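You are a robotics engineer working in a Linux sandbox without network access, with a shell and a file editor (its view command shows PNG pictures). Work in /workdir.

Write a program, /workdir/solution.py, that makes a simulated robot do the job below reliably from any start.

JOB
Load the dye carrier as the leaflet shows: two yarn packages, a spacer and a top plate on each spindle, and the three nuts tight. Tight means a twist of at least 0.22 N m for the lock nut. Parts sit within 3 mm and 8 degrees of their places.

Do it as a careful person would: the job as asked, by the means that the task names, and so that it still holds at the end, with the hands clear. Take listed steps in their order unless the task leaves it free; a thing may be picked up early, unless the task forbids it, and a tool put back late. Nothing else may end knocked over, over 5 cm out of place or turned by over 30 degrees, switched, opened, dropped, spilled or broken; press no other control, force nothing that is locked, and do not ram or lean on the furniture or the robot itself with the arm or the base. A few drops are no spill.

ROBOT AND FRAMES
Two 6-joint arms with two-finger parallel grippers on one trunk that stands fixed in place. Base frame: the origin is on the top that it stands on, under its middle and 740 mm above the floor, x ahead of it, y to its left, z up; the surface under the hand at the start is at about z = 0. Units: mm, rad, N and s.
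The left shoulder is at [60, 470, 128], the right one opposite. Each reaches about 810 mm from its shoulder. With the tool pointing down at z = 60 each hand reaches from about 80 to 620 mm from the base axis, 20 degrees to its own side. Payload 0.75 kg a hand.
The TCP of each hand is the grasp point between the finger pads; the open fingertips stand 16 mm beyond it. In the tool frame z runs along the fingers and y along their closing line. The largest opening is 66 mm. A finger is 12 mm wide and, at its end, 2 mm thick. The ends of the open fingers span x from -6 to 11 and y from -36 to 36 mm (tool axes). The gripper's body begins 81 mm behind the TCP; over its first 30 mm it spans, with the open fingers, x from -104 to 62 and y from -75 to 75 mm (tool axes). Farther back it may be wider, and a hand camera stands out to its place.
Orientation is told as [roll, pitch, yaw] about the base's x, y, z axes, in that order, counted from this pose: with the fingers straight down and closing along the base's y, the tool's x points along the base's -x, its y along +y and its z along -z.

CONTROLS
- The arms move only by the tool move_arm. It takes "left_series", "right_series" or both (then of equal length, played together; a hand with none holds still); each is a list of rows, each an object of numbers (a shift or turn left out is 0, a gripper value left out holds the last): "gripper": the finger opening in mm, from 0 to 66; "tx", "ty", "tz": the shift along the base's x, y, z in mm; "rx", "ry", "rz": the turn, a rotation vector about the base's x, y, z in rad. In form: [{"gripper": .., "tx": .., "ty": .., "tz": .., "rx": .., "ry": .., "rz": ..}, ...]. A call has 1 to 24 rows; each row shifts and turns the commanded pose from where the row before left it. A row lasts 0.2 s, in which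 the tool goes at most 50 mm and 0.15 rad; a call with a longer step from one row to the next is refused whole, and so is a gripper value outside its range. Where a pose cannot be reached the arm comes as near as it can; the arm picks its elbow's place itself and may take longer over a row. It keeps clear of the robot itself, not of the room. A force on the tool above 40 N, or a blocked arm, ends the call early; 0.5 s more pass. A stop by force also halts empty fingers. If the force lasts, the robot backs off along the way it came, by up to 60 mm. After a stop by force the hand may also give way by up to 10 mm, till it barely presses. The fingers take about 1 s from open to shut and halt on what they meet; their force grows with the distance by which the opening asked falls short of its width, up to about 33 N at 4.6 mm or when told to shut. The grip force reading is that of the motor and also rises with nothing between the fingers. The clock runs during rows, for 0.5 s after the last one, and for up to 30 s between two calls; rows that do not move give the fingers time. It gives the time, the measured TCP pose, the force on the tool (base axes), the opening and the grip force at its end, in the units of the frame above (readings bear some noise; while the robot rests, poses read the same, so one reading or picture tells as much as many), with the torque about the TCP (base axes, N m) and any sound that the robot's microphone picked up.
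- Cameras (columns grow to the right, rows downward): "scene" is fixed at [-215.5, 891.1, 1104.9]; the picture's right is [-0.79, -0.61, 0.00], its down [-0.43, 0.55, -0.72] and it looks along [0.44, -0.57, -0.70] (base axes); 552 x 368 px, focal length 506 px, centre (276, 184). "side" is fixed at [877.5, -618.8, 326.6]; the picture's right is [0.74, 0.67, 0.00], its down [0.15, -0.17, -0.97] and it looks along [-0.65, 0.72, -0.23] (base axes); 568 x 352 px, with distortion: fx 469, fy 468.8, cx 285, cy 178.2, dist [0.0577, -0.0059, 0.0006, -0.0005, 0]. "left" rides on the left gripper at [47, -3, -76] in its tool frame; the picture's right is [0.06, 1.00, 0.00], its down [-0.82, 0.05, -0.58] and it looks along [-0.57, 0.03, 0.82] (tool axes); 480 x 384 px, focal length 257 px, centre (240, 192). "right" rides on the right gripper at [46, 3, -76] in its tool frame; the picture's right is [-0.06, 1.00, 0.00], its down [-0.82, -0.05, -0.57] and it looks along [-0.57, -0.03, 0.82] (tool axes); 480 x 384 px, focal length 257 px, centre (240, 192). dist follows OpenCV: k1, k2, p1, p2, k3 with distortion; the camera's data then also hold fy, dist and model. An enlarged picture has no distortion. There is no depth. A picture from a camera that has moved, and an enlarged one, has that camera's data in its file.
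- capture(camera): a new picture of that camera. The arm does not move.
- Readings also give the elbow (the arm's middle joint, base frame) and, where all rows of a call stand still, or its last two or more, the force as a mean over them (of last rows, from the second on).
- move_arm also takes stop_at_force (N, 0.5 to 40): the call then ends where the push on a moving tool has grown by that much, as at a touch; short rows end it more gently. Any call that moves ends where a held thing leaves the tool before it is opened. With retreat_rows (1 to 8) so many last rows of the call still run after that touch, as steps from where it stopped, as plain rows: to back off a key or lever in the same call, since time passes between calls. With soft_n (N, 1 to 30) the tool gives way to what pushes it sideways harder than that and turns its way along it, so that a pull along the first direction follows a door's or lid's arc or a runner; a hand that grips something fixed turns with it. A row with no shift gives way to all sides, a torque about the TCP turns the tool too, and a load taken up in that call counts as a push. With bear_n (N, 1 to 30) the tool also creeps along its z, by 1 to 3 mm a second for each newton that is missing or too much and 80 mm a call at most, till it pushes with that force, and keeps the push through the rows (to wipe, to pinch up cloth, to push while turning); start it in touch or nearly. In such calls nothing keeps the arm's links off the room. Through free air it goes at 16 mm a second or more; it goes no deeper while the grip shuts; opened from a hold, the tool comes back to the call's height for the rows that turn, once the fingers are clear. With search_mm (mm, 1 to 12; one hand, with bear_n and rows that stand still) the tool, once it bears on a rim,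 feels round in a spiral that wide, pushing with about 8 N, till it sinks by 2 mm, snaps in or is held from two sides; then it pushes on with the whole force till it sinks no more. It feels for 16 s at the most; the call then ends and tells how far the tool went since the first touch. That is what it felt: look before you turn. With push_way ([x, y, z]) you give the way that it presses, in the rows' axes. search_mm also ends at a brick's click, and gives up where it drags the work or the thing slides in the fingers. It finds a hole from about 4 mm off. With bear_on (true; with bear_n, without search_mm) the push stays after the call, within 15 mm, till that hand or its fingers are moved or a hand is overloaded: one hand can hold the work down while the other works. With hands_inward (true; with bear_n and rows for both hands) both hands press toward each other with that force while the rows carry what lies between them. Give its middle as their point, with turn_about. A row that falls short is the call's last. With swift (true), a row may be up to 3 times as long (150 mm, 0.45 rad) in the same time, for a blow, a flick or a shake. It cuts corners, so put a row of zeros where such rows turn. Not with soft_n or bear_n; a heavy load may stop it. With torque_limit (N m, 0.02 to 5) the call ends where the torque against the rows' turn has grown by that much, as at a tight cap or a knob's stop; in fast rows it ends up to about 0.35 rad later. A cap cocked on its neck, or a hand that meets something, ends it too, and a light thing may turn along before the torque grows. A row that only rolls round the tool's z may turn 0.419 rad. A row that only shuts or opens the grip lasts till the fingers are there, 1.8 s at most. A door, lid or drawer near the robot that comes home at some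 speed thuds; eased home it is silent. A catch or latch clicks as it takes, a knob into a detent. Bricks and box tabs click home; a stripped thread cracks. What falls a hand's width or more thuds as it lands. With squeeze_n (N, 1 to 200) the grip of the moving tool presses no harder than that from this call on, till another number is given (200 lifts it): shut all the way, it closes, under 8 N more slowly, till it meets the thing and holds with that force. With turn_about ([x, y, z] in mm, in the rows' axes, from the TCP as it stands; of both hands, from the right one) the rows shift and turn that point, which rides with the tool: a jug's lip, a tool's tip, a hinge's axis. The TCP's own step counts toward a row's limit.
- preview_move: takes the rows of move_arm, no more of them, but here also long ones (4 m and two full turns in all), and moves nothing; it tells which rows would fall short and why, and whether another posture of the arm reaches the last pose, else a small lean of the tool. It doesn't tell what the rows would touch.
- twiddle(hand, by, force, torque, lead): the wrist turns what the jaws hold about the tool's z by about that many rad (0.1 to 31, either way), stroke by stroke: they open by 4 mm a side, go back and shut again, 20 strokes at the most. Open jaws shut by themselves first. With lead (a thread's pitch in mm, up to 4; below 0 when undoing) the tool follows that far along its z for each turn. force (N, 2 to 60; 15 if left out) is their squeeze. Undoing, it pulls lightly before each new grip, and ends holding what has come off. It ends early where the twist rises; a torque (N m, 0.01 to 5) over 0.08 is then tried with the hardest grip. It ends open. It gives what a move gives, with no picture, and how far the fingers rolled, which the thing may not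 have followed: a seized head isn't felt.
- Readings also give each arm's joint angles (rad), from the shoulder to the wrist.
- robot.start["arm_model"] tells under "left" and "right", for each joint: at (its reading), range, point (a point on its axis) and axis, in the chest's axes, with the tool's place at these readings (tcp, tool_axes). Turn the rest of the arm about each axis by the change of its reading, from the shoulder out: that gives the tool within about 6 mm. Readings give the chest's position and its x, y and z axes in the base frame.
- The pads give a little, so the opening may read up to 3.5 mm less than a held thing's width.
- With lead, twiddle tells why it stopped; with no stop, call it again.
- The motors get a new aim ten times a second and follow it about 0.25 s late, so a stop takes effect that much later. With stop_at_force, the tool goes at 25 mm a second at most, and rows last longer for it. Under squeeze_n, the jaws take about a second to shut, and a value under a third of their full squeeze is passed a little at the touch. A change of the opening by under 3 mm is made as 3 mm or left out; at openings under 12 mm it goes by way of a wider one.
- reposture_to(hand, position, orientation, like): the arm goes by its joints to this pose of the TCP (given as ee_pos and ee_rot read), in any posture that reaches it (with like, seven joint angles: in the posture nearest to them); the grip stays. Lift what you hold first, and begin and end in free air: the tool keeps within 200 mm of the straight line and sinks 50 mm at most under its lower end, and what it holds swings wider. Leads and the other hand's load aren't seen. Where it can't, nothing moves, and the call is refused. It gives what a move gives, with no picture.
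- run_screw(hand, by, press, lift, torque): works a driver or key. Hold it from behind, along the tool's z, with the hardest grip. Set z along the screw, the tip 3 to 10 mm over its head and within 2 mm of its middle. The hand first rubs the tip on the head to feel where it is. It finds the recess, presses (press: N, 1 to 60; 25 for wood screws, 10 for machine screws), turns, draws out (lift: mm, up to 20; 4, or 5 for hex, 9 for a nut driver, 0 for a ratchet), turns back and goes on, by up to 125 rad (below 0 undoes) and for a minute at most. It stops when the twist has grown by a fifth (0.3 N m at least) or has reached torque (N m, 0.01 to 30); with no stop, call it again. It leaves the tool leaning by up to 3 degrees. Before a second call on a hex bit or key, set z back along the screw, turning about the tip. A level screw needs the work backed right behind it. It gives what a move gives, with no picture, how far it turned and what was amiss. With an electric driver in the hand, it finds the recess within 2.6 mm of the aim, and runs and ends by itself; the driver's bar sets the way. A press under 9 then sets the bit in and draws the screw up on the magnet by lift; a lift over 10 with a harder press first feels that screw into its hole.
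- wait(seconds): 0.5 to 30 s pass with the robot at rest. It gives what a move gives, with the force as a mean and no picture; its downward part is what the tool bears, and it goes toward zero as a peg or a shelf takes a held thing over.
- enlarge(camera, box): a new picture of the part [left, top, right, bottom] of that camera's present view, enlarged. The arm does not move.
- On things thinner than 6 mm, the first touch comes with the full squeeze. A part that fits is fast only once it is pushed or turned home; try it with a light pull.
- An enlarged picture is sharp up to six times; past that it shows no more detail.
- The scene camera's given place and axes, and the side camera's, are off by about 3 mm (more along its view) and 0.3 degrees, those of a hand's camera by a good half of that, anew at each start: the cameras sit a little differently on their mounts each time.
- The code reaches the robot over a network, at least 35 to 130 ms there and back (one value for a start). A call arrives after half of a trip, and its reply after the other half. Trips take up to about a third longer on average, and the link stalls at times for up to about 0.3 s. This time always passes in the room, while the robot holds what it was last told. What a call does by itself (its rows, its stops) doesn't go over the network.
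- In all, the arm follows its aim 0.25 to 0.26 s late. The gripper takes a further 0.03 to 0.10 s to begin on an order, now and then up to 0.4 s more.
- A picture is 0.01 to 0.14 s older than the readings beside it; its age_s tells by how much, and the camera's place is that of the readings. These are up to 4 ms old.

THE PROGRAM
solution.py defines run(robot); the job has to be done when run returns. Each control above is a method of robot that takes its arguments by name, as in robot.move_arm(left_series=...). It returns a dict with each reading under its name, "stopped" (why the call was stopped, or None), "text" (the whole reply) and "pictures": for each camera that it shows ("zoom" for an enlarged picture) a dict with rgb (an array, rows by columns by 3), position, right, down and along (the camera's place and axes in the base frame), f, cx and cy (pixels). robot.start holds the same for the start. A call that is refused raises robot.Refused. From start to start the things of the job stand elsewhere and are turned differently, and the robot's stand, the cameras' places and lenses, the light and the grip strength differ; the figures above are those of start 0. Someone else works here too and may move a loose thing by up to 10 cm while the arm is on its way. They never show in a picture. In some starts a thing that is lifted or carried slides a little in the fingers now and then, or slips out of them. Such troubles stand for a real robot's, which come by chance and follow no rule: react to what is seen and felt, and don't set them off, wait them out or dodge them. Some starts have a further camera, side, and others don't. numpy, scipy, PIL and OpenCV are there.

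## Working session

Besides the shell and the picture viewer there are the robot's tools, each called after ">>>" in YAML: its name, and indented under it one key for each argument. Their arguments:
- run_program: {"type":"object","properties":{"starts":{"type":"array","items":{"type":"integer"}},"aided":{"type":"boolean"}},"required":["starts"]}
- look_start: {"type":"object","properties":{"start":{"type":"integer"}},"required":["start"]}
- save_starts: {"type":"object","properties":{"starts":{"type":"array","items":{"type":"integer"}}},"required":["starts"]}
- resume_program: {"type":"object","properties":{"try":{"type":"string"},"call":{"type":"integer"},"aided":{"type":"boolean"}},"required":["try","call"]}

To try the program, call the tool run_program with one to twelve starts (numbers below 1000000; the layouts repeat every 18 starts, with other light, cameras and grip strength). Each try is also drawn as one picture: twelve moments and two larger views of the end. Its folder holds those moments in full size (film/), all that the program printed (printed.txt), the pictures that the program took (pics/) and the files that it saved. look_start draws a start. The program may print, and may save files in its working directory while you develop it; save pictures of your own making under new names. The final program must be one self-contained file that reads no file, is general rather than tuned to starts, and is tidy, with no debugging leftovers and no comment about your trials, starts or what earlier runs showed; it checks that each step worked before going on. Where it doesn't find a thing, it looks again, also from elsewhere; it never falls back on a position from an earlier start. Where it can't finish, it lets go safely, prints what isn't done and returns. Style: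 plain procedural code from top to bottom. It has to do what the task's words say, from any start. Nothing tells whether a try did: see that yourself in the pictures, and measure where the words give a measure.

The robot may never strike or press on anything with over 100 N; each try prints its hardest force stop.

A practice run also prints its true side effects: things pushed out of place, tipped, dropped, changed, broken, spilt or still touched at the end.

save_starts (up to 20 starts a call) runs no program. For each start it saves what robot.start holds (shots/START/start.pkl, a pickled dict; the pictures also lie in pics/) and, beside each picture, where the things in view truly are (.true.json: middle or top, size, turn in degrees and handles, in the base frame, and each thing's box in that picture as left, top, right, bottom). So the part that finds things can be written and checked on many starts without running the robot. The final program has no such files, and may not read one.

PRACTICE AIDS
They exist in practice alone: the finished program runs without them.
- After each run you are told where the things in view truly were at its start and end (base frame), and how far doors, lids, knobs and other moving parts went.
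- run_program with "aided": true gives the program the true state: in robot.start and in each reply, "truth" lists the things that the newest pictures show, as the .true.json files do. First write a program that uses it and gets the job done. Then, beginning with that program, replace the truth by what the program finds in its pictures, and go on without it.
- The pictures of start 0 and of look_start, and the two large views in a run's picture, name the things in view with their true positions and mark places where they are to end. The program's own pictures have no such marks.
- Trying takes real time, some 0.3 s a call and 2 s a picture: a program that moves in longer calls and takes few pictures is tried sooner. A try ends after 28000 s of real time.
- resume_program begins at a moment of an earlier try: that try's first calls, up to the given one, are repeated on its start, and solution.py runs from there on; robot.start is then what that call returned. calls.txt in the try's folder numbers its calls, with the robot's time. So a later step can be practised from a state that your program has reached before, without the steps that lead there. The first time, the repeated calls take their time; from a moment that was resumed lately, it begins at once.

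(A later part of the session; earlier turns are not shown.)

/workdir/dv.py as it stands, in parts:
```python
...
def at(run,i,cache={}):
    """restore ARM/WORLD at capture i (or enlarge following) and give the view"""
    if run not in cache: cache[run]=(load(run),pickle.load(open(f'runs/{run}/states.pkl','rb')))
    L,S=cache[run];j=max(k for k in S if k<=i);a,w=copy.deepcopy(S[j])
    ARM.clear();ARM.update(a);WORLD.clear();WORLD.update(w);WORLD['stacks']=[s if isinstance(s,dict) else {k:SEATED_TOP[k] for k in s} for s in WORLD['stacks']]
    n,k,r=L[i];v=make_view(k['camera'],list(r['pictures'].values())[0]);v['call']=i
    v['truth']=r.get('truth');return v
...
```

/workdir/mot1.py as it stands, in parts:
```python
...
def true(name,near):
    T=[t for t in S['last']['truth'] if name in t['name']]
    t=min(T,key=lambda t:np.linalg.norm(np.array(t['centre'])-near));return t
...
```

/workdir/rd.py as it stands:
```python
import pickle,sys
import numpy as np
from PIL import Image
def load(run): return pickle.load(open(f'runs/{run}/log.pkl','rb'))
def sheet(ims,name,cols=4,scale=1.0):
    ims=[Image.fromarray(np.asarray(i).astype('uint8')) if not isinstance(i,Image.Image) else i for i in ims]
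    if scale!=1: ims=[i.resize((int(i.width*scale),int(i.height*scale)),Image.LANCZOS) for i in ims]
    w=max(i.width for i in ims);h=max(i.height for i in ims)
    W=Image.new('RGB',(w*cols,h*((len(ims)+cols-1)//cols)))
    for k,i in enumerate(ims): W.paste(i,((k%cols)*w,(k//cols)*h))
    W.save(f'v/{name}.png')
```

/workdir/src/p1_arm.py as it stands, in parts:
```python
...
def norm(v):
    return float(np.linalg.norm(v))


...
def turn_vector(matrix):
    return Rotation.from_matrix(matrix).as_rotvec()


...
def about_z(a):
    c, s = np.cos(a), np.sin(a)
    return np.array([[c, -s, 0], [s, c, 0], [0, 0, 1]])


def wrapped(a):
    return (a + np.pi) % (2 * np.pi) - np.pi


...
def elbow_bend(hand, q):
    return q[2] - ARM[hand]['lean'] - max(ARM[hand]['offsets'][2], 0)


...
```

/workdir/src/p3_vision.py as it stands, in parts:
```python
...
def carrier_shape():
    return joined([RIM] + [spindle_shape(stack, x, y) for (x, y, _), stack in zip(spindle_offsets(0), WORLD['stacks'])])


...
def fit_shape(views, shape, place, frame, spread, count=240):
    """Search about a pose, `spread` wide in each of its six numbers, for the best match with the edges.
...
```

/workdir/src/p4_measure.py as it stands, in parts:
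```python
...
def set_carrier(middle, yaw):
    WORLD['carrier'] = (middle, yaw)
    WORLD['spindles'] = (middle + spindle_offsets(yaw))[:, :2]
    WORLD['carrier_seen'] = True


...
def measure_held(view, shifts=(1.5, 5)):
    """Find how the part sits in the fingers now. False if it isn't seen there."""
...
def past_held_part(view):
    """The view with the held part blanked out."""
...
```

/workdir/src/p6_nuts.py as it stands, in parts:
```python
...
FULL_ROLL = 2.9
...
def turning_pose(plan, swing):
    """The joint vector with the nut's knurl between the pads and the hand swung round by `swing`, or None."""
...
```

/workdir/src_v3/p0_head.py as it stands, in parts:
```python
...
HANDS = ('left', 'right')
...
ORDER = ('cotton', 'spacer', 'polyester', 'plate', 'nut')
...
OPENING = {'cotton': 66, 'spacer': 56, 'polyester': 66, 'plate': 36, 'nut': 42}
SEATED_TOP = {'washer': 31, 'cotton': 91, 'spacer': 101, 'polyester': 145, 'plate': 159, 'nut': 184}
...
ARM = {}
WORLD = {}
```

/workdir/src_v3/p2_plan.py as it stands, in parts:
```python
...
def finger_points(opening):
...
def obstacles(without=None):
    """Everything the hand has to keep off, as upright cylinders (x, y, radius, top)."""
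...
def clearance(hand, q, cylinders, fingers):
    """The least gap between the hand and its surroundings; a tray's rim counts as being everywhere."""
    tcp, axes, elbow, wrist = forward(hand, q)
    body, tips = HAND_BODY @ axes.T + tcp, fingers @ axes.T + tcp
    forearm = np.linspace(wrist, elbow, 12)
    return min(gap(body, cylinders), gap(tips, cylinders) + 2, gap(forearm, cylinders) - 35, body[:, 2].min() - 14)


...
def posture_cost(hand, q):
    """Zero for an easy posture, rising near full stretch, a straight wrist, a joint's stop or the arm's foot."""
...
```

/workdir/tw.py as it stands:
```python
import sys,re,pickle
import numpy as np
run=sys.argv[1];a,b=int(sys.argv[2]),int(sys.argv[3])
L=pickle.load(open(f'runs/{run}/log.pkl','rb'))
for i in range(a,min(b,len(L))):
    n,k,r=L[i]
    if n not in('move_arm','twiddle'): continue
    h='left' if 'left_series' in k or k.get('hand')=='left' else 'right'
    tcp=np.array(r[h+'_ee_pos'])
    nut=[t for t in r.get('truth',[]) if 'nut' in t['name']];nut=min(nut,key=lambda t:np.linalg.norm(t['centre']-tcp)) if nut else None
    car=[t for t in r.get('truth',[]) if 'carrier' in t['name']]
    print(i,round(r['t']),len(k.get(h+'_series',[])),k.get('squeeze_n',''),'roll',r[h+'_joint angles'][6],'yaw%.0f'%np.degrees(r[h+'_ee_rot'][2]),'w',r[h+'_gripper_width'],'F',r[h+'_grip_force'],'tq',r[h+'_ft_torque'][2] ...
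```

```bash
cd /workdir; export PYTHONPATH=$PYTHONPATH:/workdir OMP_NUM_THREADS=1 OPENBLAS_NUM_THREADS=1; python3 tw.py 022_start41 591 660 | cut -c1-170; sed -n 538,607p runs/022_start41/printed.txt | grep -v "fit\|carrier" | cut -c1-130
```

```text
594 874 1 200 roll -2.854 yaw-144 w 66.0 F 0.2 tq -0.04 nut (176.0, 60.0, 184.0) car -100.0 
597 878 4  roll -2.854 yaw-144 w 66.0 F 0.1 tq 0.0 nut (176.0, 60.0, 184.0) car -100.0 
600 882 5  roll -2.854 yaw-144 w 66.0 F 0.0 tq -0.01 nut (176.0, 60.0, 184.0) car -100.0 
603 891 17 20 roll 2.927 yaw-115 w 28.8 F 19.5 tq 0.07 nut (175.0, 90.0, 183.0) car -100.0 
604 895 17  roll -2.847 yaw-144 w 41.8 F 0.0 tq -0.01 nut (175.0, 89.0, 183.0) car -100.0 
607 903 17 20 roll 2.937 yaw-116 w 28.6 F 18.3 tq 0.05 nut (174.0, 126.0, 181.0) car -100.0 
608 907 17  roll -2.847 yaw-144 w 41.8 F 0.0 tq 0.05 nut (174.0, 126.0, 181.0) car -100.0 
611 914 17 20 roll 2.927 yaw-115 w 29.0 F 19.2 tq 0.04 nut (172.0, 153.0, 180.0) car -100.0 
612 918 17  roll -2.847 yaw-144 w 42.0 F 0.1 tq 0.04 nut (172.0, 153.0, 180.0) car -100.0 
615 926 17 20 roll 2.925 yaw-115 w 28.8 F 17.2 tq 0.08 nut (171.0, -172.0, 179.0) car -100.0 
616 930 17  roll -2.845 yaw-145 w 41.8 F 0.1 tq 0.06 nut (171.0, -173.0, 178.0) car -100.0 
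619 938 17 20 roll 2.929 yaw-115 w 28.6 F 19.8 tq 0.05 nut (170.0, -144.0, 177.0) car -100.0 
620 942 17  roll -2.847 yaw-145 w 41.8 F 0.1 tq 0.02 nut (170.0, -144.0, 177.0) car -100.0 
623 949 17 20 roll 2.932 yaw-115 w 29.0 F 18.4 tq 0.05 nut (168.0, -116.0, 176.0) car -100.0 
624 953 17  roll -2.841 yaw-145 w 42.0 F 0.1 tq -0.02 nut (168.0, -116.0, 176.0) car -100.0 
627 961 17 20 roll 2.88 yaw-112 w 0.0 F 16.2 tq 0.01 nut (168.0, 38.0, 176.0) car -90.0 stopped in row 17 (right hand): the held thing lef
629 965 10  roll -0.094 yaw58 w 42.0 F 0.0 tq 0.01 nut (167.0, 39.0, 175.0) car -89.0 
632 969 2  roll -0.108 yaw59 w 42.0 F 0.0 tq -0.02 nut (167.0, 39.0, 175.0) car -89.0 
633 971 5  roll -0.103 yaw58 w 42.0 F 0.0 tq -0.02 nut (167.0, 39.0, 175.0) car -89.0 
634 972 1 200 roll -0.103 yaw58 w 28.6 F 25.4 tq 0.0 nut (167.0, 39.0, 175.0) car -89.0 
635 973 1  roll -0.089 yaw58 w 28.6 F 24.6 tq 0.16 nut (167.0, 39.0, 175.0) car -89.0 
636 974 1  roll -0.054 yaw56 w 28.6 F 25.0 tq 0.14 nut (167.0, 39.0, 175.0) car -89.0 
637 974 1  roll -0.028 yaw54 w 28.6 F 24.8 tq 0.15 nut (167.0, 39.0, 175.0) car -89.0 
638 975 1  roll 0.01 yaw52 w 28.6 F 24.6 tq 0.11 nut (167.0, 39.0, 175.0) car -89.0 
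639 976 1  roll 0.038 yaw50 w 28.6 F 25.1 tq 0.16 nut (167.0, 39.0, 175.0) car -89.0 
640 977 1  roll 0.061 yaw49 w 28.6 F 25.1 tq 0.19 nut (167.0, 39.0, 175.0) car -89.0 
641 978 1  roll 0.093 yaw47 w 28.6 F 25.3 tq 0.22 nut (167.0, 39.0, 175.0) car -89.0 
642 978 1  roll 0.117 yaw46 w 28.6 F 24.7 tq 0.29 nut (167.0, 39.0, 175.0) car -89.0 
643 979 1  roll 0.141 yaw45 w 28.6 F 24.8 tq 0.36 nut (167.0, 38.0, 175.0) car -89.0 
644 980 1  roll 0.176 yaw43 w 28.6 F 24.5 tq 0.3 nut (167.0, 38.0, 175.0) car -89.0 
645 982 3  roll -0.098 yaw58 w 41.8 F 0.1 tq 0.0 nut (167.0, 38.0, 175.0) car -89.0 
648 985 1 200 roll -0.105 yaw59 w 28.6 F 24.8 tq -0.01 nut (167.0, 38.0, 175.0) car -89.0 
649 986 1  roll -0.091 yaw58 w 28.8 F 24.8 tq 0.23 nut (167.0, 38.0, 175.0) car -89.0 
650 987 1  roll -0.065 yaw56 w 28.6 F 24.9 tq 0.17 nut (167.0, 38.0, 175.0) car -89.0 
651 988 1  roll -0.026 yaw54 w 28.6 F 25.2 tq 0.14 nut (167.0, 38.0, 175.0) car -89.0 
652 988 1  roll 0.002 yaw52 w 28.6 F 24.7 tq 0.13 nut (167.0, 38.0, 175.0) car -89.0 
653 989 1  roll 0.035 yaw51 w 28.6 F 25.1 tq 0.1 nut (167.0, 38.0, 175.0) car -89.0 
654 990 1  roll 0.065 yaw49 w 28.6 F 25.2 tq 0.19 nut (167.0, 38.0, 175.0) car -89.0 
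655 991 1  roll 0.091 yaw47 w 28.6 F 24.8 tq 0.2 nut (167.0, 38.0, 175.0) car -89.0 
656 992 1  roll 0.115 yaw46 w 28.6 F 24.7 tq 0.23 nut (167.0, 37.0, 175.0) car -89.0 
657 993 1  roll 0.145 yaw44 w 28.6 F 24.9 tq 0.23 nut (167.0, 37.0, 175.0) car -89.0 
658 994 1  roll 0.173 yaw43 w 28.6 F 25.1 tq 0.32 nut (167.0, 37.0, 175.0) car -89.0 
659 994 1 200 roll 0.194 yaw41 w 41.8 F 0.1 tq 0.05 nut (167.0, 37.0, 175.0) car -89.0 
591 868 TIGHTEN {'hand': 'right', 'index': 0, 'tilt': np.float64(0.0), 'heading': np.float64(0.0), 'span': 2.9}
602 883   offset [-2.02 -0.26  2.33] [('dye ', [412.0, -5.0, 90.0], -100.0), ('lock', [392.0, 50.0, 176.0], -1.0), ('lock', [375.0
603 891   stroke -2.90 [-1.33  1.15  2.52] 0.07 [6.2 9.2 2.9] 28.80
604 895   stroke 2.90 [0.82 0.1  0.76] -0.01 [4.9 6.9 3.1] 41.80
606 896   offset [0.91 0.28 1.49] [('dye ', [412.0, -5.0, 90.0], -100.0), ('lock', [392.0, 50.0, 176.0], -1.0), ('lock', [375.0, -
607 903   stroke -2.90 [-0.62  1.54  1.49] 0.05 [5.4 8.6 5.8] 28.60
608 907   stroke 2.90 [ 1.08 -1.53  0.3 ] 0.05 [-4.  -5.4 -2.9] 41.80
610 908   offset [ 1.04 -1.38  1.57] [('dye ', [412.0, -5.0, 90.0], -100.0), ('lock', [391.0, 50.0, 176.0], -1.0), ('lock', [374.0
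611 914   stroke -2.90 [0.07 1.73 1.57] 0.04 [-1.6 -0.4  1.5] 29.00
612 918   stroke 2.90 [ 0.98 -1.13  0.98] 0.04 [-0.1 -0.4  0.4] 42.00
614 919   offset [ 0.34 -0.83  2.22] [('dye ', [411.0, -5.0, 90.0], -100.0), ('lock', [391.0, 50.0, 176.0], 0.0), ('lock', [374.0,
615 926   stroke -2.90 [-1.18  1.53  1.72] 0.08 [4.1 6.6 2.7] 28.80
616 930   stroke 2.90 [-0.06 -2.48  0.84] 0.06 [4.2 4.2 1.8] 41.80
618 931   offset [-0.03 -2.6   2.39] [('dye ', [411.0, -5.0, 90.0], -100.0), ('lock', [391.0, 50.0, 176.0], 0.0), ('lock', [374.0,
619 938   stroke -2.90 [-0.93  1.91  0.48] 0.05 [-0.6  2.   2.3] 28.60
620 942   stroke 2.90 [-0.36 -1.43  0.49] 0.02 [2.3 3.5 2.3] 41.80
622 943   offset [-0.26 -1.64  1.92] [('dye ', [411.0, -5.0, 90.0], -100.0), ('lock', [391.0, 50.0, 176.0], 0.0), ('lock', [374.0,
623 949   stroke -2.90 [-1.09  1.17  0.37] 0.05 [-2.  -1.3  0. ] 29.00
624 953   stroke 2.90 [-0.13 -2.1   1.25] -0.02 [-1.7 -1.9 -0.6] 42.00
626 955   offset [ 0.07 -2.09  1.99] [('dye ', [411.0, -5.0, 90.0], -100.0), ('lock', [391.0, 50.0, 176.0], 0.0), ('lock', [374.0,
627 961 STOP right stopped in row 17 (right hand): the held thing left the tool; the commanded pose is now the measured one []
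628 962   stroke -2.90 [-11.02   4.9    1.71] -0.01 [ 5.5  9.7 -1.9] 0.00
629 965   stroke 0.15 [-2.46  0.61 -2.69] 0.01 [-2.9 -3.4 -1.3] 42.00
631 966   offset [ 5.83  3.13 -1.49] [('dye ', [397.0, -6.0, 90.0], -89.0), ('lock', [367.0, 44.0, 176.0], 11.0), ('lock', [369.0,
633 971   offset [ 0.65 -1.07  0.76] [('dye ', [397.0, -6.0, 90.0], -89.0), ('lock', [367.0, 44.0, 176.0], 11.0), ('lock', [369.0,
635 973   twist 0.16 [-0.09 -0.09  0.16] [7.2 7.8 0.3] 28.60 [ 0.67 -0.46  0.8 ]
636 974   twist 0.14 [ 0.08 -0.12  0.14] [3.6 5.2 0. ] 28.60 [ 0.65 -0.48  0.8 ]
637 974   twist 0.15 [ 0.06 -0.12  0.15] [3.9 5.4 0.1] 28.60 [ 0.18 -0.12  1.24]
638 975   twist 0.11 [ 0.1  -0.07  0.11] [3.6 5.2 0.3] 28.60 [ 0.18 -0.12  1.24]
639 976   twist 0.16 [-0.08  0.13  0.16] [7.3 8.6 3.5] 28.60 [ 0.59 -0.75  1.24]
640 977   twist 0.19 [ 0.13 -0.03  0.19] [3.8 4.3 0.4] 28.60 [ 0.22 -0.76  0.64]
641 978   twist 0.22 [ 0.14 -0.05  0.22] [-0.5 -0.7 -3.1] 28.60 [-0.21 -0.74  0.64]
642 978   twist 0.29 [-0.09  0.14  0.29] [7.1 8.7 3. ] 28.60 [ 0.15 -0.14  1.68]
643 979   twist 0.36 [-0.11  0.16  0.36] [6.4 8.1 3.3] 28.60 [-0.26 -0.73  1.09]
644 980   twist 0.30 [ 0.15 -0.06  0.3 ] [ 0.1  0.6 -1.5] 28.60 [-0.66 -0.67  1.15]
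645 982   stroke 0.15 [-0.99  1.12  2.72] 0.00 [-3.9 -4.6 -2. ] 41.80
647 983   offset [-1.1   0.87  2.72] [('dye ', [397.0, -6.0, 90.0], -89.0), ('lock', [367.0, 44.0, 176.0], 11.0), ('lock', [369.0,
649 986   twist 0.23 [ 0.07 -0.04  0.23] [-3.4 -4.4 -0.9] 28.80 [-0.84 -0.88  2.29]
650 987   twist 0.17 [ 0.02 -0.03  0.17] [-4.9 -5.2  0.1] 28.60 [-0.86 -0.85  2.29]
651 988   twist 0.14 [ 0.04 -0.01  0.14] [-4.2 -4.2 -0.3] 28.60 [-0.54 -0.8   2.88]
652 988   twist 0.13 [-0.04 -0.08  0.13] [-4.2 -4.1  0. ] 28.60 [-0.57 -0.78  2.88]
653 989   twist 0.10 [-0.02 -0.04  0.1 ] [-5.  -4.8 -0.7] 28.60 [-0.59 -0.76  2.88]
654 990   twist 0.19 [0.04 0.02 0.19] [-4.7 -3.8 -0.5] 28.60 [-0.61 -0.74  2.88]
655 991   twist 0.20 [0.  0.  0.2] [-4.5 -5.   0.4] 28.60 [-0.38 -0.74  2.15]
656 992   twist 0.23 [ 0.05 -0.04  0.23] [-4.9 -4.8  0.2] 28.60 [-0.4  -0.73  2.15]
657 993   twist 0.23 [0.03 0.   0.23] [-5.6 -5.   0.1] 28.60 [-0.42 -0.72  2.15]
658 994   twist 0.32 [ 0.04 -0.1   0.32] [-5.5 -5.8 -0.7] 28.60 [-0.44 -0.7   2.15]
660 996 TIGHTEN {'hand': 'right', 'index': 1, 'tilt': np.float64(0.3490658503988659), 'heading': np.float64(0.8726646259971648), '
```

```bash
cd /workdir; export PYTHONPATH=$PYTHONPATH:/workdir OMP_NUM_THREADS=1 OPENBLAS_NUM_THREADS=1; python3 tw.py 022_start41 745 814 | cut -c1-150; ls runs/022_start41; tail -50 runs/022_start41/calls.txt | head -5
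```

```text
745 1216 2  roll -0.852 yaw90 w 41.8 F 0.0 tq -0.07 nut (170.0, -24.0, 178.0) car -89.0 
746 1217 5  roll -0.867 yaw90 w 41.8 F 0.1 tq 0.07 nut (170.0, -24.0, 178.0) car -89.0 
747 1218 2  roll -0.862 yaw90 w 41.8 F 0.1 tq 0.04 nut (170.0, -24.0, 178.0) car -89.0 
748 1220 5  roll -0.862 yaw90 w 41.8 F 0.0 tq 0.05 nut (170.0, -24.0, 178.0) car -89.0 
749 1224 15 20 roll 0.892 yaw4 w 28.6 F 19.3 tq 0.03 nut (170.0, -111.0, 177.0) car -89.0 
750 1228 15  roll -0.862 yaw91 w 41.6 F 0.1 tq 0.04 nut (170.0, -111.0, 177.0) car -89.0 
753 1236 15 20 roll 0.897 yaw4 w 28.6 F 18.7 tq 0.01 nut (169.0, 157.0, 177.0) car -89.0 
754 1240 15  roll -0.866 yaw91 w 41.8 F 0.1 tq -0.03 nut (169.0, 157.0, 177.0) car -89.0 
757 1247 15 20 roll 0.906 yaw3 w 28.6 F 18.8 tq 0.0 nut (169.0, 67.0, 176.0) car -90.0 
758 1251 15  roll -0.867 yaw90 w 41.8 F 0.0 tq -0.06 nut (169.0, 67.0, 176.0) car -90.0 
761 1258 15 20 roll 0.894 yaw4 w 28.6 F 19.0 tq 0.09 nut (169.0, -24.0, 176.0) car -90.0 
762 1262 16  roll -0.866 yaw90 w 41.8 F 0.1 tq -0.11 nut (169.0, -24.0, 176.0) car -90.0 
765 1265 2  roll -0.866 yaw91 w 41.8 F 0.0 tq -0.02 nut (169.0, -24.0, 176.0) car -90.0 
766 1266 4  roll -0.874 yaw91 w 41.8 F 0.1 tq 0.03 nut (169.0, -24.0, 176.0) car -90.0 
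767 1270 15 20 roll 0.899 yaw3 w 28.6 F 18.2 tq 0.01 nut (168.0, -114.0, 176.0) car -90.0 
768 1274 15  roll -0.873 yaw91 w 41.8 F 0.1 tq 0.02 nut (168.0, -115.0, 176.0) car -90.0 
771 1280 15 20 roll 0.899 yaw3 w 28.6 F 19.1 tq 0.08 nut (168.0, 156.0, 175.0) car -90.0 
772 1285 15  roll -0.866 yaw90 w 41.6 F 0.1 tq -0.08 nut (168.0, 156.0, 175.0) car -90.0 
775 1293 15 20 roll 0.895 yaw3 w 26.8 F 16.8 tq 0.03 nut (167.0, 71.0, 175.0) car -92.0 
776 1297 15  roll -0.876 yaw91 w 41.8 F 0.2 tq 0.01 nut (167.0, 71.0, 175.0) car -92.0 
779 1306 15 20 roll 0.812 yaw8 w 28.8 F 18.7 tq -0.04 nut (167.0, 49.0, 175.0) car -92.0 stopped in row 15 (right hand): the torque grew by
781 1309 9  roll -0.169 yaw55 w 41.8 F 0.1 tq -0.05 nut (167.0, 49.0, 175.0) car -92.0 
784 1312 2  roll -0.166 yaw56 w 41.8 F 0.2 tq 0.04 nut (167.0, 49.0, 175.0) car -92.0 
785 1314 4  roll -0.166 yaw56 w 41.8 F 0.1 tq 0.0 nut (167.0, 49.0, 175.0) car -92.0 
786 1315 2  roll -0.161 yaw55 w 41.8 F 0.1 tq 0.02 nut (167.0, 49.0, 175.0) car -92.0 
787 1316 5  roll -0.168 yaw56 w 41.8 F 0.0 tq 0.02 nut (167.0, 49.0, 175.0) car -92.0 
788 1318 1 200 roll -0.168 yaw56 w 28.6 F 24.8 tq 0.05 nut (167.0, 49.0, 175.0) car -92.0 
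789 1319 1  roll -0.15 yaw55 w 28.6 F 24.3 tq 0.15 nut (167.0, 49.0, 175.0) car -92.0 
790 1319 1  roll -0.119 yaw53 w 28.6 F 24.7 tq 0.27 nut (167.0, 49.0, 175.0) car -92.0 
791 1320 1  roll -0.091 yaw52 w 28.6 F 25.3 tq 0.29 nut (167.0, 48.0, 175.0) car -92.0 
792 1321 1  roll -0.059 yaw50 w 28.8 F 25.4 tq 0.24 nut (167.0, 48.0, 175.0) car -92.0 
793 1322 1  roll -0.021 yaw48 w 28.8 F 24.9 tq 0.27 nut (167.0, 47.0, 175.0) car -92.0 
794 1323 1  roll 0.012 yaw47 w 28.8 F 25.1 tq 0.25 nut (167.0, 47.0, 175.0) car -92.0 
795 1324 1  roll 0.051 yaw45 w 28.8 F 25.2 tq 0.15 nut (167.0, 46.0, 175.0) car -92.0 
796 1325 1  roll 0.087 yaw43 w 28.8 F 24.7 tq 0.2 nut (167.0, 46.0, 175.0) car -92.0 
797 1326 1  roll 0.124 yaw41 w 28.8 F 25.2 tq 0.19 nut (167.0, 46.0, 175.0) car -92.0 
798 1326 1  roll 0.157 yaw39 w 28.8 F 24.9 tq 0.13 nut (167.0, 46.0, 175.0) car -92.0 
799 1328 5  roll -0.157 yaw55 w 41.8 F 0.0 tq 0.01 nut (167.0, 46.0, 175.0) car -92.0 
802 1333 1 200 roll -0.159 yaw55 w 28.6 F 25.3 tq -0.01 nut (167.0, 46.0, 175.0) car -92.0 
803 1333 1  roll -0.143 yaw54 w 28.6 F 24.5 tq 0.29 nut (167.0, 46.0, 175.0) car -92.0 
804 1334 1  roll -0.113 yaw53 w 28.6 F 25.3 tq 0.21 nut (167.0, 46.0, 175.0) car -92.0 
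805 1335 1  roll -0.079 yaw51 w 28.6 F 24.5 tq 0.29 nut (167.0, 45.0, 175.0) car -92.0 
806 1336 1  roll -0.052 yaw50 w 28.8 F 24.8 tq 0.31 nut (167.0, 45.0, 175.0) car -92.0 
807 1337 1  roll -0.017 yaw48 w 28.8 F 24.9 tq 0.31 nut (167.0, 44.0, 175.0) car -92.0 
808 1338 1  roll 0.021 yaw46 w 28.8 F 24.6 tq 0.26 nut (167.0, 44.0, 175.0) car -92.0 
809 1339 1  roll 0.061 yaw44 w 28.8 F 25.0 tq 0.2 nut (167.0, 44.0, 175.0) car -92.0 
810 1339 1  roll 0.089 yaw43 w 28.8 F 25.0 tq 0.25 nut (167.0, 43.0, 175.0) car -92.0 
811 1340 1  roll 0.126 yaw41 w 28.8 F 25.2 tq 0.25 nut (167.0, 43.0, 175.0) car -92.0 
812 1341 1  roll 0.157 yaw39 w 28.8 F 25.2 tq 0.21 nut (167.0, 43.0, 175.0) car -92.0 
813 1342 1 200 roll 0.178 yaw38 w 41.8 F 0.1 tq 0.05 nut (167.0, 43.0, 175.0) car -92.0 
calls.txt
film
film.png
log.pkl
pics
printed.txt
solution.py
states.pkl
838 1403.4 s move_arm
839 1404.6 s wait
840 1404.7 s capture
841 1412.9 s move_arm
842 1417.3 s move_arm
```

```bash
cd /workdir; awk '$1>=573 && $1<=690' runs/022_start51/printed.txt | cut -c1-115; awk '$1>=927 && $1<=975' runs/022_start51/printed.txt | cut -c1-115
```

```text
573 810   carrier [-0.3 -0.6  0. ] -0.09 0.51
573 810   fit nut [398.94 -54.97 183.  ] [-0.05  0.03  1.  ] 0.62 1.00
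573 810 TIGHTEN {'hand': 'right', 'index': 0, 'tilt': np.float64(0.4188790204786391), 'heading': np.float64(0.87266
578 820   carrier [-0.11  4.14  0.  ] 0.39 0.49
578 820   fit nut [486.24  -1.45 183.37] [0. 0. 1.] 0.51 1.00
581 824   carrier [0.74 1.61 0.  ] 0.60 0.44
581 824   fit nut [486.87   0.74 183.52] [0. 0. 1.] 0.46 0.99
584 829   carrier [1.21 1.63 0.  ] 0.34 0.39
584 829   fit nut [488.12   2.56 183.7 ] [0. 0. 1.] 0.42 1.00
584 829   offset [-1.69 -0.95  1.27] [('dye ', [422.0, -16.0, 90.0], -91.0), ('lock', [394.0, 35.0, 176.0], 13.0), 
585 835   stroke -0.68 [-6.08  7.13 -6.9 ] 0.07 [ -4.4  -9.1 -16. ] 26.70
586 839   stroke 0.69 [-5.77  0.03 -7.63] -0.04 [3.5 2.9 2. ] 41.80
588 840   carrier [1.02 4.65 0.  ] 0.81 0.30
588 840   fit nut [489.89   7.68 183.87] [ 0. -0.  1.] 0.38 0.95
588 840   offset [-12.61  -1.11  -7.68] [('dye ', [422.0, -16.0, 90.0], -91.0), ('lock', [394.0, 35.0, 176.0], 12.0
588 840   offset [-12.61  -1.11  -7.68] [('dye ', [422.0, -16.0, 90.0], -91.0), ('lock', [394.0, 35.0, 176.0], 12.0
588 840   offset [-12.61  -1.11  -7.68] [('dye ', [422.0, -16.0, 90.0], -91.0), ('lock', [394.0, 35.0, 176.0], 12.0
592 845   carrier [0.19 0.31 0.  ] -0.10 0.29
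592 845   fit nut [490.12   7.91 183.97] [0. 0. 1.] 0.39 0.98
592 845 TIGHTEN {'hand': 'left', 'index': 0, 'tilt': np.float64(0.4188790204786391), 'heading': np.float64(5.410520
592 845 travel right 2 160.25
598 854   carrier [ -2.38 -10.26   0.  ] -3.87 0.52
598 854   fit nut [486.91  -5.89 183.27] [0. 0. 1.] 0.51 1.00
601 858   carrier [ 0.6  -1.04  0.  ] 0.76 0.46
601 858   fit nut [487.31  -6.09 183.2 ] [-0.  0.  1.] 0.46 1.00
604 862   carrier [0.71 0.4  0.  ] -0.55 0.43
604 862   fit nut [487.83  -6.07 183.15] [-0.  0.  1.] 0.40 0.99
604 862   offset [ 0.53  1.46 -0.71] [('dye ', [422.0, -16.0, 90.0], -91.0), ('lock', [394.0, 35.0, 176.0], 12.0), 
605 865   stroke 0.16 [-1.91  1.13 -0.75] 0.00 [-2.7  1.9 -1.1] 41.60
607 866   carrier [ 0.91 -4.12  0.  ] 1.79 0.49
607 866   fit nut [488.97  -8.34 183.79] [ 0. -0.  1.] 0.55 0.75
607 866   offset [-4.25  0.4  -0.44] [('dye ', [422.0, -16.0, 90.0], -91.0), ('lock', [394.0, 35.0, 176.0], 12.0), 
607 866   offset [-4.25  0.4  -0.44] [('dye ', [422.0, -16.0, 90.0], -91.0), ('lock', [394.0, 35.0, 176.0], 12.0), 
607 866   offset [-4.25  0.4  -0.44] [('dye ', [422.0, -16.0, 90.0], -91.0), ('lock', [394.0, 35.0, 176.0], 12.0), 
611 870   carrier [ 1.12 -0.35  0.  ] -0.57 0.50
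611 870   fit nut [490.    -9.31 184.01] [ 0. -0.  1.] 0.57 0.73
611 870 TIGHTEN {'hand': 'right', 'index': 0, 'tilt': np.float64(0.4188790204786391), 'heading': np.float64(0.87266
611 870 travel left 2 33.01
617 880   carrier [-4.27  6.46  0.  ] 0.63 0.48
617 880   fit nut [486.2   -2.16 183.05] [0. 0. 1.] 0.49 1.00
620 883   carrier [0.5  0.38 0.  ] 0.14 0.45
620 883   fit nut [486.72  -1.62 183.24] [0. 0. 1.] 0.44 0.99
623 887   carrier [0.36 0.75 0.  ] -0.02 0.44
623 887   fit nut [487.04  -0.84 183.33] [-0.  0.  1.] 0.41 0.99
623 887   offset [-2.25 -1.16 -2.52] [('dye ', [422.0, -16.0, 90.0], -91.0), ('lock', [394.0, 35.0, 176.0], 12.0), 
624 893   stroke -0.69 [ 0.59  4.49 -0.63] 0.06 [ 0.3 -1.7 -9.3] 28.80
625 897   stroke 0.68 [-0.18  0.73 -0.69] -0.02 [1.4 1.1 2. ] 41.80
627 898   carrier [-0.21  1.98  0.  ] 0.41 0.42
627 898   fit nut [487.2    1.32 182.91] [0. 0. 1.] 0.45 0.99
627 898   offset [-2.71  1.95  1.35] [('dye ', [422.0, -16.0, 90.0], -91.0), ('lock', [394.0, 35.0, 176.0], 12.0), 
629 901   offset [ 0.51 -3.24  4.48] [('dye ', [422.0, -16.0, 90.0], -91.0), ('lock', [394.0, 35.0, 176.0], 12.0), 
630 907   stroke -0.69 [3.14 5.76 3.34] -0.03 [-1.2 -5.6 -5.3] 28.80
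631 911   stroke 0.68 [0.34 1.57 1.22] -0.03 [0.1 0.4 2.4] 41.80
633 912   carrier [0.7  0.63 0.  ] 0.29 0.43
633 912   fit nut [487.63   2.   182.8 ] [0. 0. 1.] 0.42 1.00
633 912   offset [-0.4   0.89  1.81] [('dye ', [423.0, -16.0, 90.0], -91.0), ('lock', [395.0, 35.0, 176.0], 13.0), 
634 918   stroke -0.68 [-3.38  1.29 -0.49] 0.01 [  1.8  -0.7 -11.9] 26.90
635 922   stroke 0.68 [-4.68  1.   -9.71] -0.00 [2.7 2.2 2. ] 41.80
637 923   carrier [1.49 2.45 0.  ] 1.49 0.37
637 923   fit nut [489.23   6.26 182.92] [0. 0. 1.] 0.39 0.93
637 923   offset [-8.53 -0.59 -8.06] [('dye ', [424.0, -14.0, 90.0], -89.0), ('lock', [394.0, 36.0, 176.0], 14.0), 
637 923   offset [-8.53 -0.59 -8.06] [('dye ', [424.0, -14.0, 90.0], -89.0), ('lock', [394.0, 36.0, 176.0], 14.0), 
637 923   offset [-8.53 -0.59 -8.06] [('dye ', [424.0, -14.0, 90.0], -89.0), ('lock', [394.0, 36.0, 176.0], 14.0), 
641 928   carrier [0.39 0.59 0.  ] 0.41 0.35
641 928   fit nut [489.52   7.   183.18] [0. 0. 1.] 0.40 0.79
641 928 TIGHTEN {'hand': 'left', 'index': 0, 'tilt': np.float64(0.4188790204786391), 'heading': np.float64(5.410520
641 928 travel right 2 197.38
647 939   carrier [-1.06 -6.12  0.  ] -2.75 0.48
647 939   fit nut [488.19  -1.63 182.34] [0. 0. 1.] 0.51 1.00
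650 943   carrier [ 0.47 -0.71  0.  ] 0.31 0.48
650 943   fit nut [488.52  -1.95 182.08] [-0. -0.  1.] 0.44 0.99
653 948   carrier [ 0.56 -3.05  0.  ] 3.20 0.40
653 948   fit nut [488.71  -1.64 182.37] [-0.  0.  1.] 0.41 1.00
653 948   offset [1.46 0.53 0.58] [('dye ', [424.0, -14.0, 90.0], -89.0), ('lock', [394.0, 36.0, 176.0], 14.0), ('l
654 956   stroke -0.68 [ 0.59 -0.97  0.11] 0.04 [ 6.2 -5.   8.7] 28.80
655 959   stroke 0.68 [-3.85 -0.56 -6.29] 0.04 [ 6.3 -9.4  2.1] 41.80
657 960   carrier [ 0.35 -3.58  0.  ] 3.87 0.45
657 960   fit nut [488.6   -1.34 182.13] [-0. -0.  1.] 0.43 0.99
657 960   offset [-3.65 -0.26 -6.12] [('dye ', [424.0, -13.0, 90.0], -89.0), ('lock', [394.0, 36.0, 176.0], 15.0), 
659 964   offset [2.17 0.4  0.63] [('dye ', [424.0, -13.0, 90.0], -89.0), ('lock', [394.0, 36.0, 176.0], 15.0), ('l
660 969   stroke -0.68 [ 3.31 -0.92  4.01] 0.08 [-4.9  2.8 -2.8] 28.80
661 973   stroke 0.68 [-1.1  -1.22 -0.57] 0.01 [ 5.8 -7.7  1.8] 41.80
663 974   carrier [-0.21  0.57  0.  ] -0.47 0.47
663 974   fit nut [488.35  -1.2  181.91] [-0.  0.  1.] 0.45 1.00
663 974   offset [-0.75 -0.35  1.05] [('dye ', [424.0, -13.0, 90.0], -89.0), ('lock', [394.0, 36.0, 176.0], 15.0), 
664 982   stroke -0.68 [ 4.8  -2.13  4.75] 0.12 [-1. -1.  0.] 28.60
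665 985   stroke 0.68 [-0.04  1.92  0.23] 0.03 [  7.4 -11.2   2.5] 41.80
667 986   carrier [-0.09  0.1   0.  ] -0.22 0.45
667 986   fit nut [488.54  -1.47 181.57] [-0.  0.  1.] 0.47 0.99
667 986   offset [-0.09  1.72  0.22] [('dye ', [424.0, -13.0, 90.0], -89.0), ('lock', [394.0, 36.0, 176.0], 15.0), 
668 994   stroke -0.68 [-0.43 -0.4  -1.06] 0.05 [ 3.3 -2.8  6.5] 29.10
669 998   stroke 0.68 [-0.64 -0.92  0.08] 0.02 [  8.1 -10.8   3. ] 42.20
671 999   carrier [-0.23  2.06  0.  ] -1.98 0.47
671 999   fit nut [488.51  -1.35 181.26] [-0.  0.  1.] 0.45 0.98
671 999   offset [-0.34 -0.88  0.62] [('dye ', [424.0, -13.0, 90.0], -89.0), ('lock', [394.0, 36.0, 176.0], 15.0), 
672 1007   stroke -0.68 [ 1.58 -0.72  2.47] 0.04 [ 3.5 -1.9  4.1] 28.60
673 1011   stroke 0.68 [-0.22 -0.65  0.97] 0.02 [  7.5 -11.9   2.3] 41.80
675 1012   carrier [ 0.52 -1.94  0.  ] 2.21 0.48
675 1012   fit nut [488.93  -1.05 181.07] [ 0. -0.  1.] 0.50 0.92
675 1012   offset [-0.   -0.03  1.26] [('dye ', [424.0, -13.0, 90.0], -89.0), ('lock', [394.0, 37.0, 176.0], 15.0),
676 1019   stroke -0.67 [ 1.81 -0.88  1.45] 0.13 [-4.5  2.4  0.1] 28.60
677 1023   stroke 0.68 [2.2  1.49 2.35] -0.00 [-2.   3.3 -3. ] 41.80
679 1024   carrier [-0.28  1.3   0.  ] -1.14 0.47
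679 1024   fit nut [488.9   -0.81 180.65] [ 0. -0.  1.] 0.48 0.94
679 1024   offset [2.79 1.47 3.16] [('dye ', [424.0, -13.0, 90.0], -89.0), ('lock', [394.0, 37.0, 176.0], 15.0), ('
681 1027   offset [-2.81  0.03 -4.01] [('dye ', [424.0, -13.0, 90.0], -89.0), ('lock', [394.0, 37.0, 176.0], 15.0),
682 1032   stroke -0.66 [-0.61 -1.17  0.17] 0.06 [-2.4  1.7 -1.6] 29.00
683 1036   stroke 0.69 [ 0.29 -1.17  1.28] 0.02 [  7.1 -11.2   2.8] 41.90
685 1037   carrier [ 0.57 -4.36  0.  ] 4.14 0.43
685 1037   fit nut [488.9   -1.1  180.36] [ 0. -0.  1.] 0.41 0.90
685 1037   offset [ 1.02 -1.44  2.65] [('dye ', [424.0, -13.0, 90.0], -89.0), ('lock', [394.0, 37.0, 176.0], 15.0),
686 1045   stroke -0.67 [-0.06 -1.47  3.62] 0.01 [-3.   3.4 -0.1] 28.60
687 1048   stroke 0.68 [ 1.   -0.45  4.3 ] 0.02 [-2.4  4.3 -3.2] 41.80
689 1049   carrier [0.64 0.81 0.  ] 1.62 0.42
689 1049   fit nut [488.84   1.41 179.97] [-0.  0.  1.] 0.46 1.00
689 1049   offset [1.87 2.15 5.11] [('dye ', [425.0, -12.0, 90.0], -88.0), ('lock', [394.0, 37.0, 176.0], 16.0), ('
927 1430 TIGHTEN {'hand': 'left', 'index': 1, 'tilt': np.float64(0.05235987755982989), 'heading': np.float64(5.4105
932 1439   carrier [-2.69  9.75  0.  ] -1.54 0.13
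971 1480 again [433.71   6.45   0.  ] -82346955.21 0.51
971 1480 TIGHTEN {'hand': 'left', 'index': 1, 'tilt': np.float64(0.0), 'heading': np.float64(0.0), 'span': 2.9}
975 1514   carrier [-3.99 -2.62  0.  ] -4.23 0.63
975 1514   fit nut [395.42  50.59 184.73] [0. 0. 1.] 0.66 0.94
```

```bash
cd /workdir; cat t_turn.py; ls shots | head -30 | tr '\n' ' '
```

```text
from dv import *
for run,c in (('016_start33',155),('016_start30',329),('016_start23',322),('016_start18',159)):
    at(run,c)
    for s in WORLD['stacks']: s.update({k:SEATED_TOP[k] for k in ORDER})
    WORLD['loose']=[]
    for i in range(3):
        t=time.time();p=plan_turning(i);print(run,i,p,round(time.time()-t,1))
        if p and p['span']<2: print(np.array([turning_pose(p,s) for s in np.linspace(p['span'],-p['span'],5)]))
0 1 10 11 12 13 14 15 16 17 2 3 4 5 6 7 8 9 
```

```bash
cd /workdir; export PYTHONPATH=$PYTHONPATH:/workdir OMP_NUM_THREADS=1 OPENBLAS_NUM_THREADS=1; cat > t_turn2.py <<'E'
from dv import *
import json
at('022_start51',573)
def plan2(index,W,B,maxt=38):
    cylinders, fingers = obstacles(), finger_points(OPENING['nut'])
    cylinders = cylinders[np.hypot(*(cylinders[:, :2] - WORLD['spindles'][index]).T) > 1]
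    best = (np.inf, None)
    for tilt in np.radians([0, 1.5, 3, *range(6, maxt, 2)]):
        span = FULL_ROLL if tilt < 0.06 else np.arctan(0.33 / np.sin(tilt))
        if 100*tilt>best[0]: break
        for hand in HANDS:
            for heading in np.radians(np.arange(0, 360 if tilt else 1, 10)):
                plan = {'hand': hand, 'index': index, 'tilt': tilt, 'heading': heading, 'span': span}
                way = [turning_pose(plan, swing) for swing in np.linspace(-span, span, 9)]
                cost = 100 * tilt + 0.5 * max(posture_cost(hand, q) for q in way)
                if cost==np.inf: continue
                bend=min(elbow_bend(hand,q) for q in way)
                cost+=W*max(B-bend,0)
                if (cost < best[0] and np.abs(np.diff(way, axis=0)).max() < 1
                        and all(clearance(hand, q, cylinders, fingers) > 10 for q in way)):
                    best = (cost, plan,bend,min(q[4] for q in way))
    return best
print(ARM['left']['upper'],ARM['left']['fore'],ARM['left']['hand'],[a['offsets'] for a in ARM.values()])
for s in range(18):
    f=glob.glob(f'shots/{s}/pics/*scene*.true.json')+glob.glob(f'shots/{s}/*scene*.true.json')
    T=json.load(open(f[0]));T=T if isinstance(T,list) else T['things']
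    c=[t for t in T if 'carrier' in t['name']][0]
    set_carrier(np.r_[c['centre'][:2],0]+[6,0,0],np.radians(c['yaw']+90))
    for st in WORLD['stacks']: st.update({k:SEATED_TOP[k] for k in ORDER})
    WORLD['loose']=[]
    out=[]
    for i in range(3):
        for W,B in ((0,0),(200,0.48)):
            b=plan2(i,W,B)
            if b[1] is None: out.append('NONE');continue
            if b[1]['tilt']>0 or b[2]<0.5: out.append('%d:%s t%.0f b%.2f w%.2f'%(i,b[1]['hand'][0],np.degrees(b[1]['tilt']),b[2],b[3]))
    print(s,c['centre'][:2],c['yaw'],out)
E
time python3 t_turn2.py
```

```text
305.87482733955073 300.02468231797195 199.72415978043315 [array([ 0.02,  0.01, -0.  ,  0.02,  0.04, -0.04]), array([ 0.02,  0.01, -0.02,  0.02, -0.06, -0.06])]
0 [330.0, 46.0] -82.0 ['0:l t0 b0.44 w1.80', '0:l t2 b0.51 w1.74']
1 [324.0, 47.0] -98.0 ['0:l t0 b0.30 w1.86', '0:l t3 b0.47 w1.73']
2 [302.0, 82.0] -91.0 []
3 [328.0, 51.0] -89.0 ['0:l t0 b0.43 w1.80', '0:l t2 b0.50 w1.75', '2:l t0 b0.48 w1.78', '2:l t0 b0.48 w1.78']
4 [329.0, -19.0] -2.0 ['2:r t0 b0.47 w1.79', '2:r t2 b0.53 w1.73']
5 [412.0, -5.0] -100.0 ['0:r t20 b0.29 w1.43', '0:r t24 b0.52 w1.27', '1:l t0 b0.34 w1.84', '1:l t3 b0.49 w1.72', '2:r t0 b0.49 w1.78', '2:r t0 b0.49 w1.78']
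6 [319.0, 83.0] -3.0 []
7 [353.0, -46.0] 173.0 ['1:r t8 b0.32 w1.67', '1:r t12 b0.53 w1.52']
8 [262.0, -9.0] -90.0 ['0:r t0 b0.45 w1.79', '0:r t2 b0.51 w1.74']
9 [409.0, 0.0] -81.0 ['0:l t20 b0.25 w1.46', '0:l t24 b0.50 w1.29', '1:l t0 b0.46 w1.79', '1:l t2 b0.53 w1.73', '2:r t0 b0.43 w1.80', '2:r t2 b0.50 w1.74']
10 [325.0, 45.0] -90.0 ['0:l t0 b0.37 w1.83', '0:l t3 b0.52 w1.71']
11 [314.0, 58.0] -90.0 []
12 [198.0, -14.0] 5.0 ['1:r t8 b0.83 w1.04', '1:r t8 b0.83 w1.04']
13 [366.0, 61.0] -88.0 ['0:l t3 b0.34 w1.79', '0:l t6 b0.48 w1.64', '2:l t0 b0.31 w1.86', '2:l t3 b0.47 w1.73']
14 [284.0, -2.0] -8.0 []
15 [422.0, -15.0] -92.0 ['0:r t22 b0.30 w1.37', '0:r t26 b0.53 w1.21', '1:l t3 b0.32 w1.80', '1:l t8 b0.56 w1.58']
16 [246.0, -9.0] -93.0 []
17 [345.0, -12.0] -91.0 ['0:r t10 b0.32 w1.61', '0:r t14 b0.54 w1.46']
real	0m22.033s
user	0m21.397s
sys	0m0.509s
```

```bash
cd /workdir; export PYTHONPATH=$PYTHONPATH:/workdir OMP_NUM_THREADS=1 OPENBLAS_NUM_THREADS=1; cat > t_tr.py <<'E'
from dv import *
import re
run=sys.argv[1]
def fitc(views,middle,yaw,shift,spin):
    m, frame, quality, in_sight = fit_shape(views, carrier_shape(), middle, about_z(yaw),[shift, shift, 0, 0, 0, spin], 120)
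    return m, yaw + turn_vector(frame @ about_z(-yaw))[2], quality * min(in_sight * len(views) / 0.15, 1)
L=load(run)
calls=[int(l.split()[0]) for l in open(f'runs/{run}/printed.txt') if re.match(r'\s*\d+\s+\d+   carrier',l)]
out=[]
for c in calls:
    v=at(run,c);hand=v['hand']
    held=ARM[hand]['held']
    if held:
        measure_held(v);v=past_held_part(v)
    # a part just released
    m,y=WORLD['carrier'];y=wrapped(y);
    ty=[t['yaw'] for t in v['truth'] or [] if 'carrier' in t['name']]
    nxt=[l for l in open(f'runs/{run}/printed.txt') if l.split()[:1]==[str(c)] and ' fit ' in l]
    if not held and nxt and c<L.__len__():
        kind=nxt[0].split()[3]
        for st in WORLD['stacks']:
            if kind not in st and not all('nut' in s for s in WORLD['stacks']): st[kind]=SEATED_TOP[kind];break
    r=[fitc([v],m,y,*a) for a in ((2.5,0.004),(3,0.04),(7,0.1))]
    e=lambda yy:(np.degrees(yy)-ty[0]+30)%30-15 if ty else np.nan
    out.append((c,bool(held),e(y),[(norm(f[0]-m),e(f[1]),f[2]) for f in r]))
pickle.dump(out,open(f'v/tr_{run}.pkl','wb'))
E
(python3 t_tr.py 022_start41; python3 t_tr.py 022_start37) & (python3 t_tr.py 022_start51; python3 t_tr.py 022_start48); wait
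cat > t_tr2.py <<'E'
import pickle,numpy as np
for run in ('022_start41','022_start51','022_start37','022_start48'):
    out=pickle.load(open(f'v/tr_{run}.pkl','rb'))
    base=np.nanmedian([o[3][1][1] for o in out]);print(run,len(out),round(base,1))
    w=lambda e:(e-base+15)%30-15
    for c,h,e0,r in out:
        if abs(w(r[1][1]))>2.5 or abs(w(r[0][1]))>2.5 or max(r[1][2],r[2][2])>r[0][2]+0.05 or r[0][2]<0.3:
            print(' ',c,'H' if h else ' ','%5.1f'%w(e0),' | '.join('%4.1f %5.1f %.2f'%(a,w(b),q) for a,b,q in r))
E
python3 t_tr2.py
```

```text
Still running in the background as job /tmp/bash_jobs.1000/265d2d291fbd (pid 6038).
```

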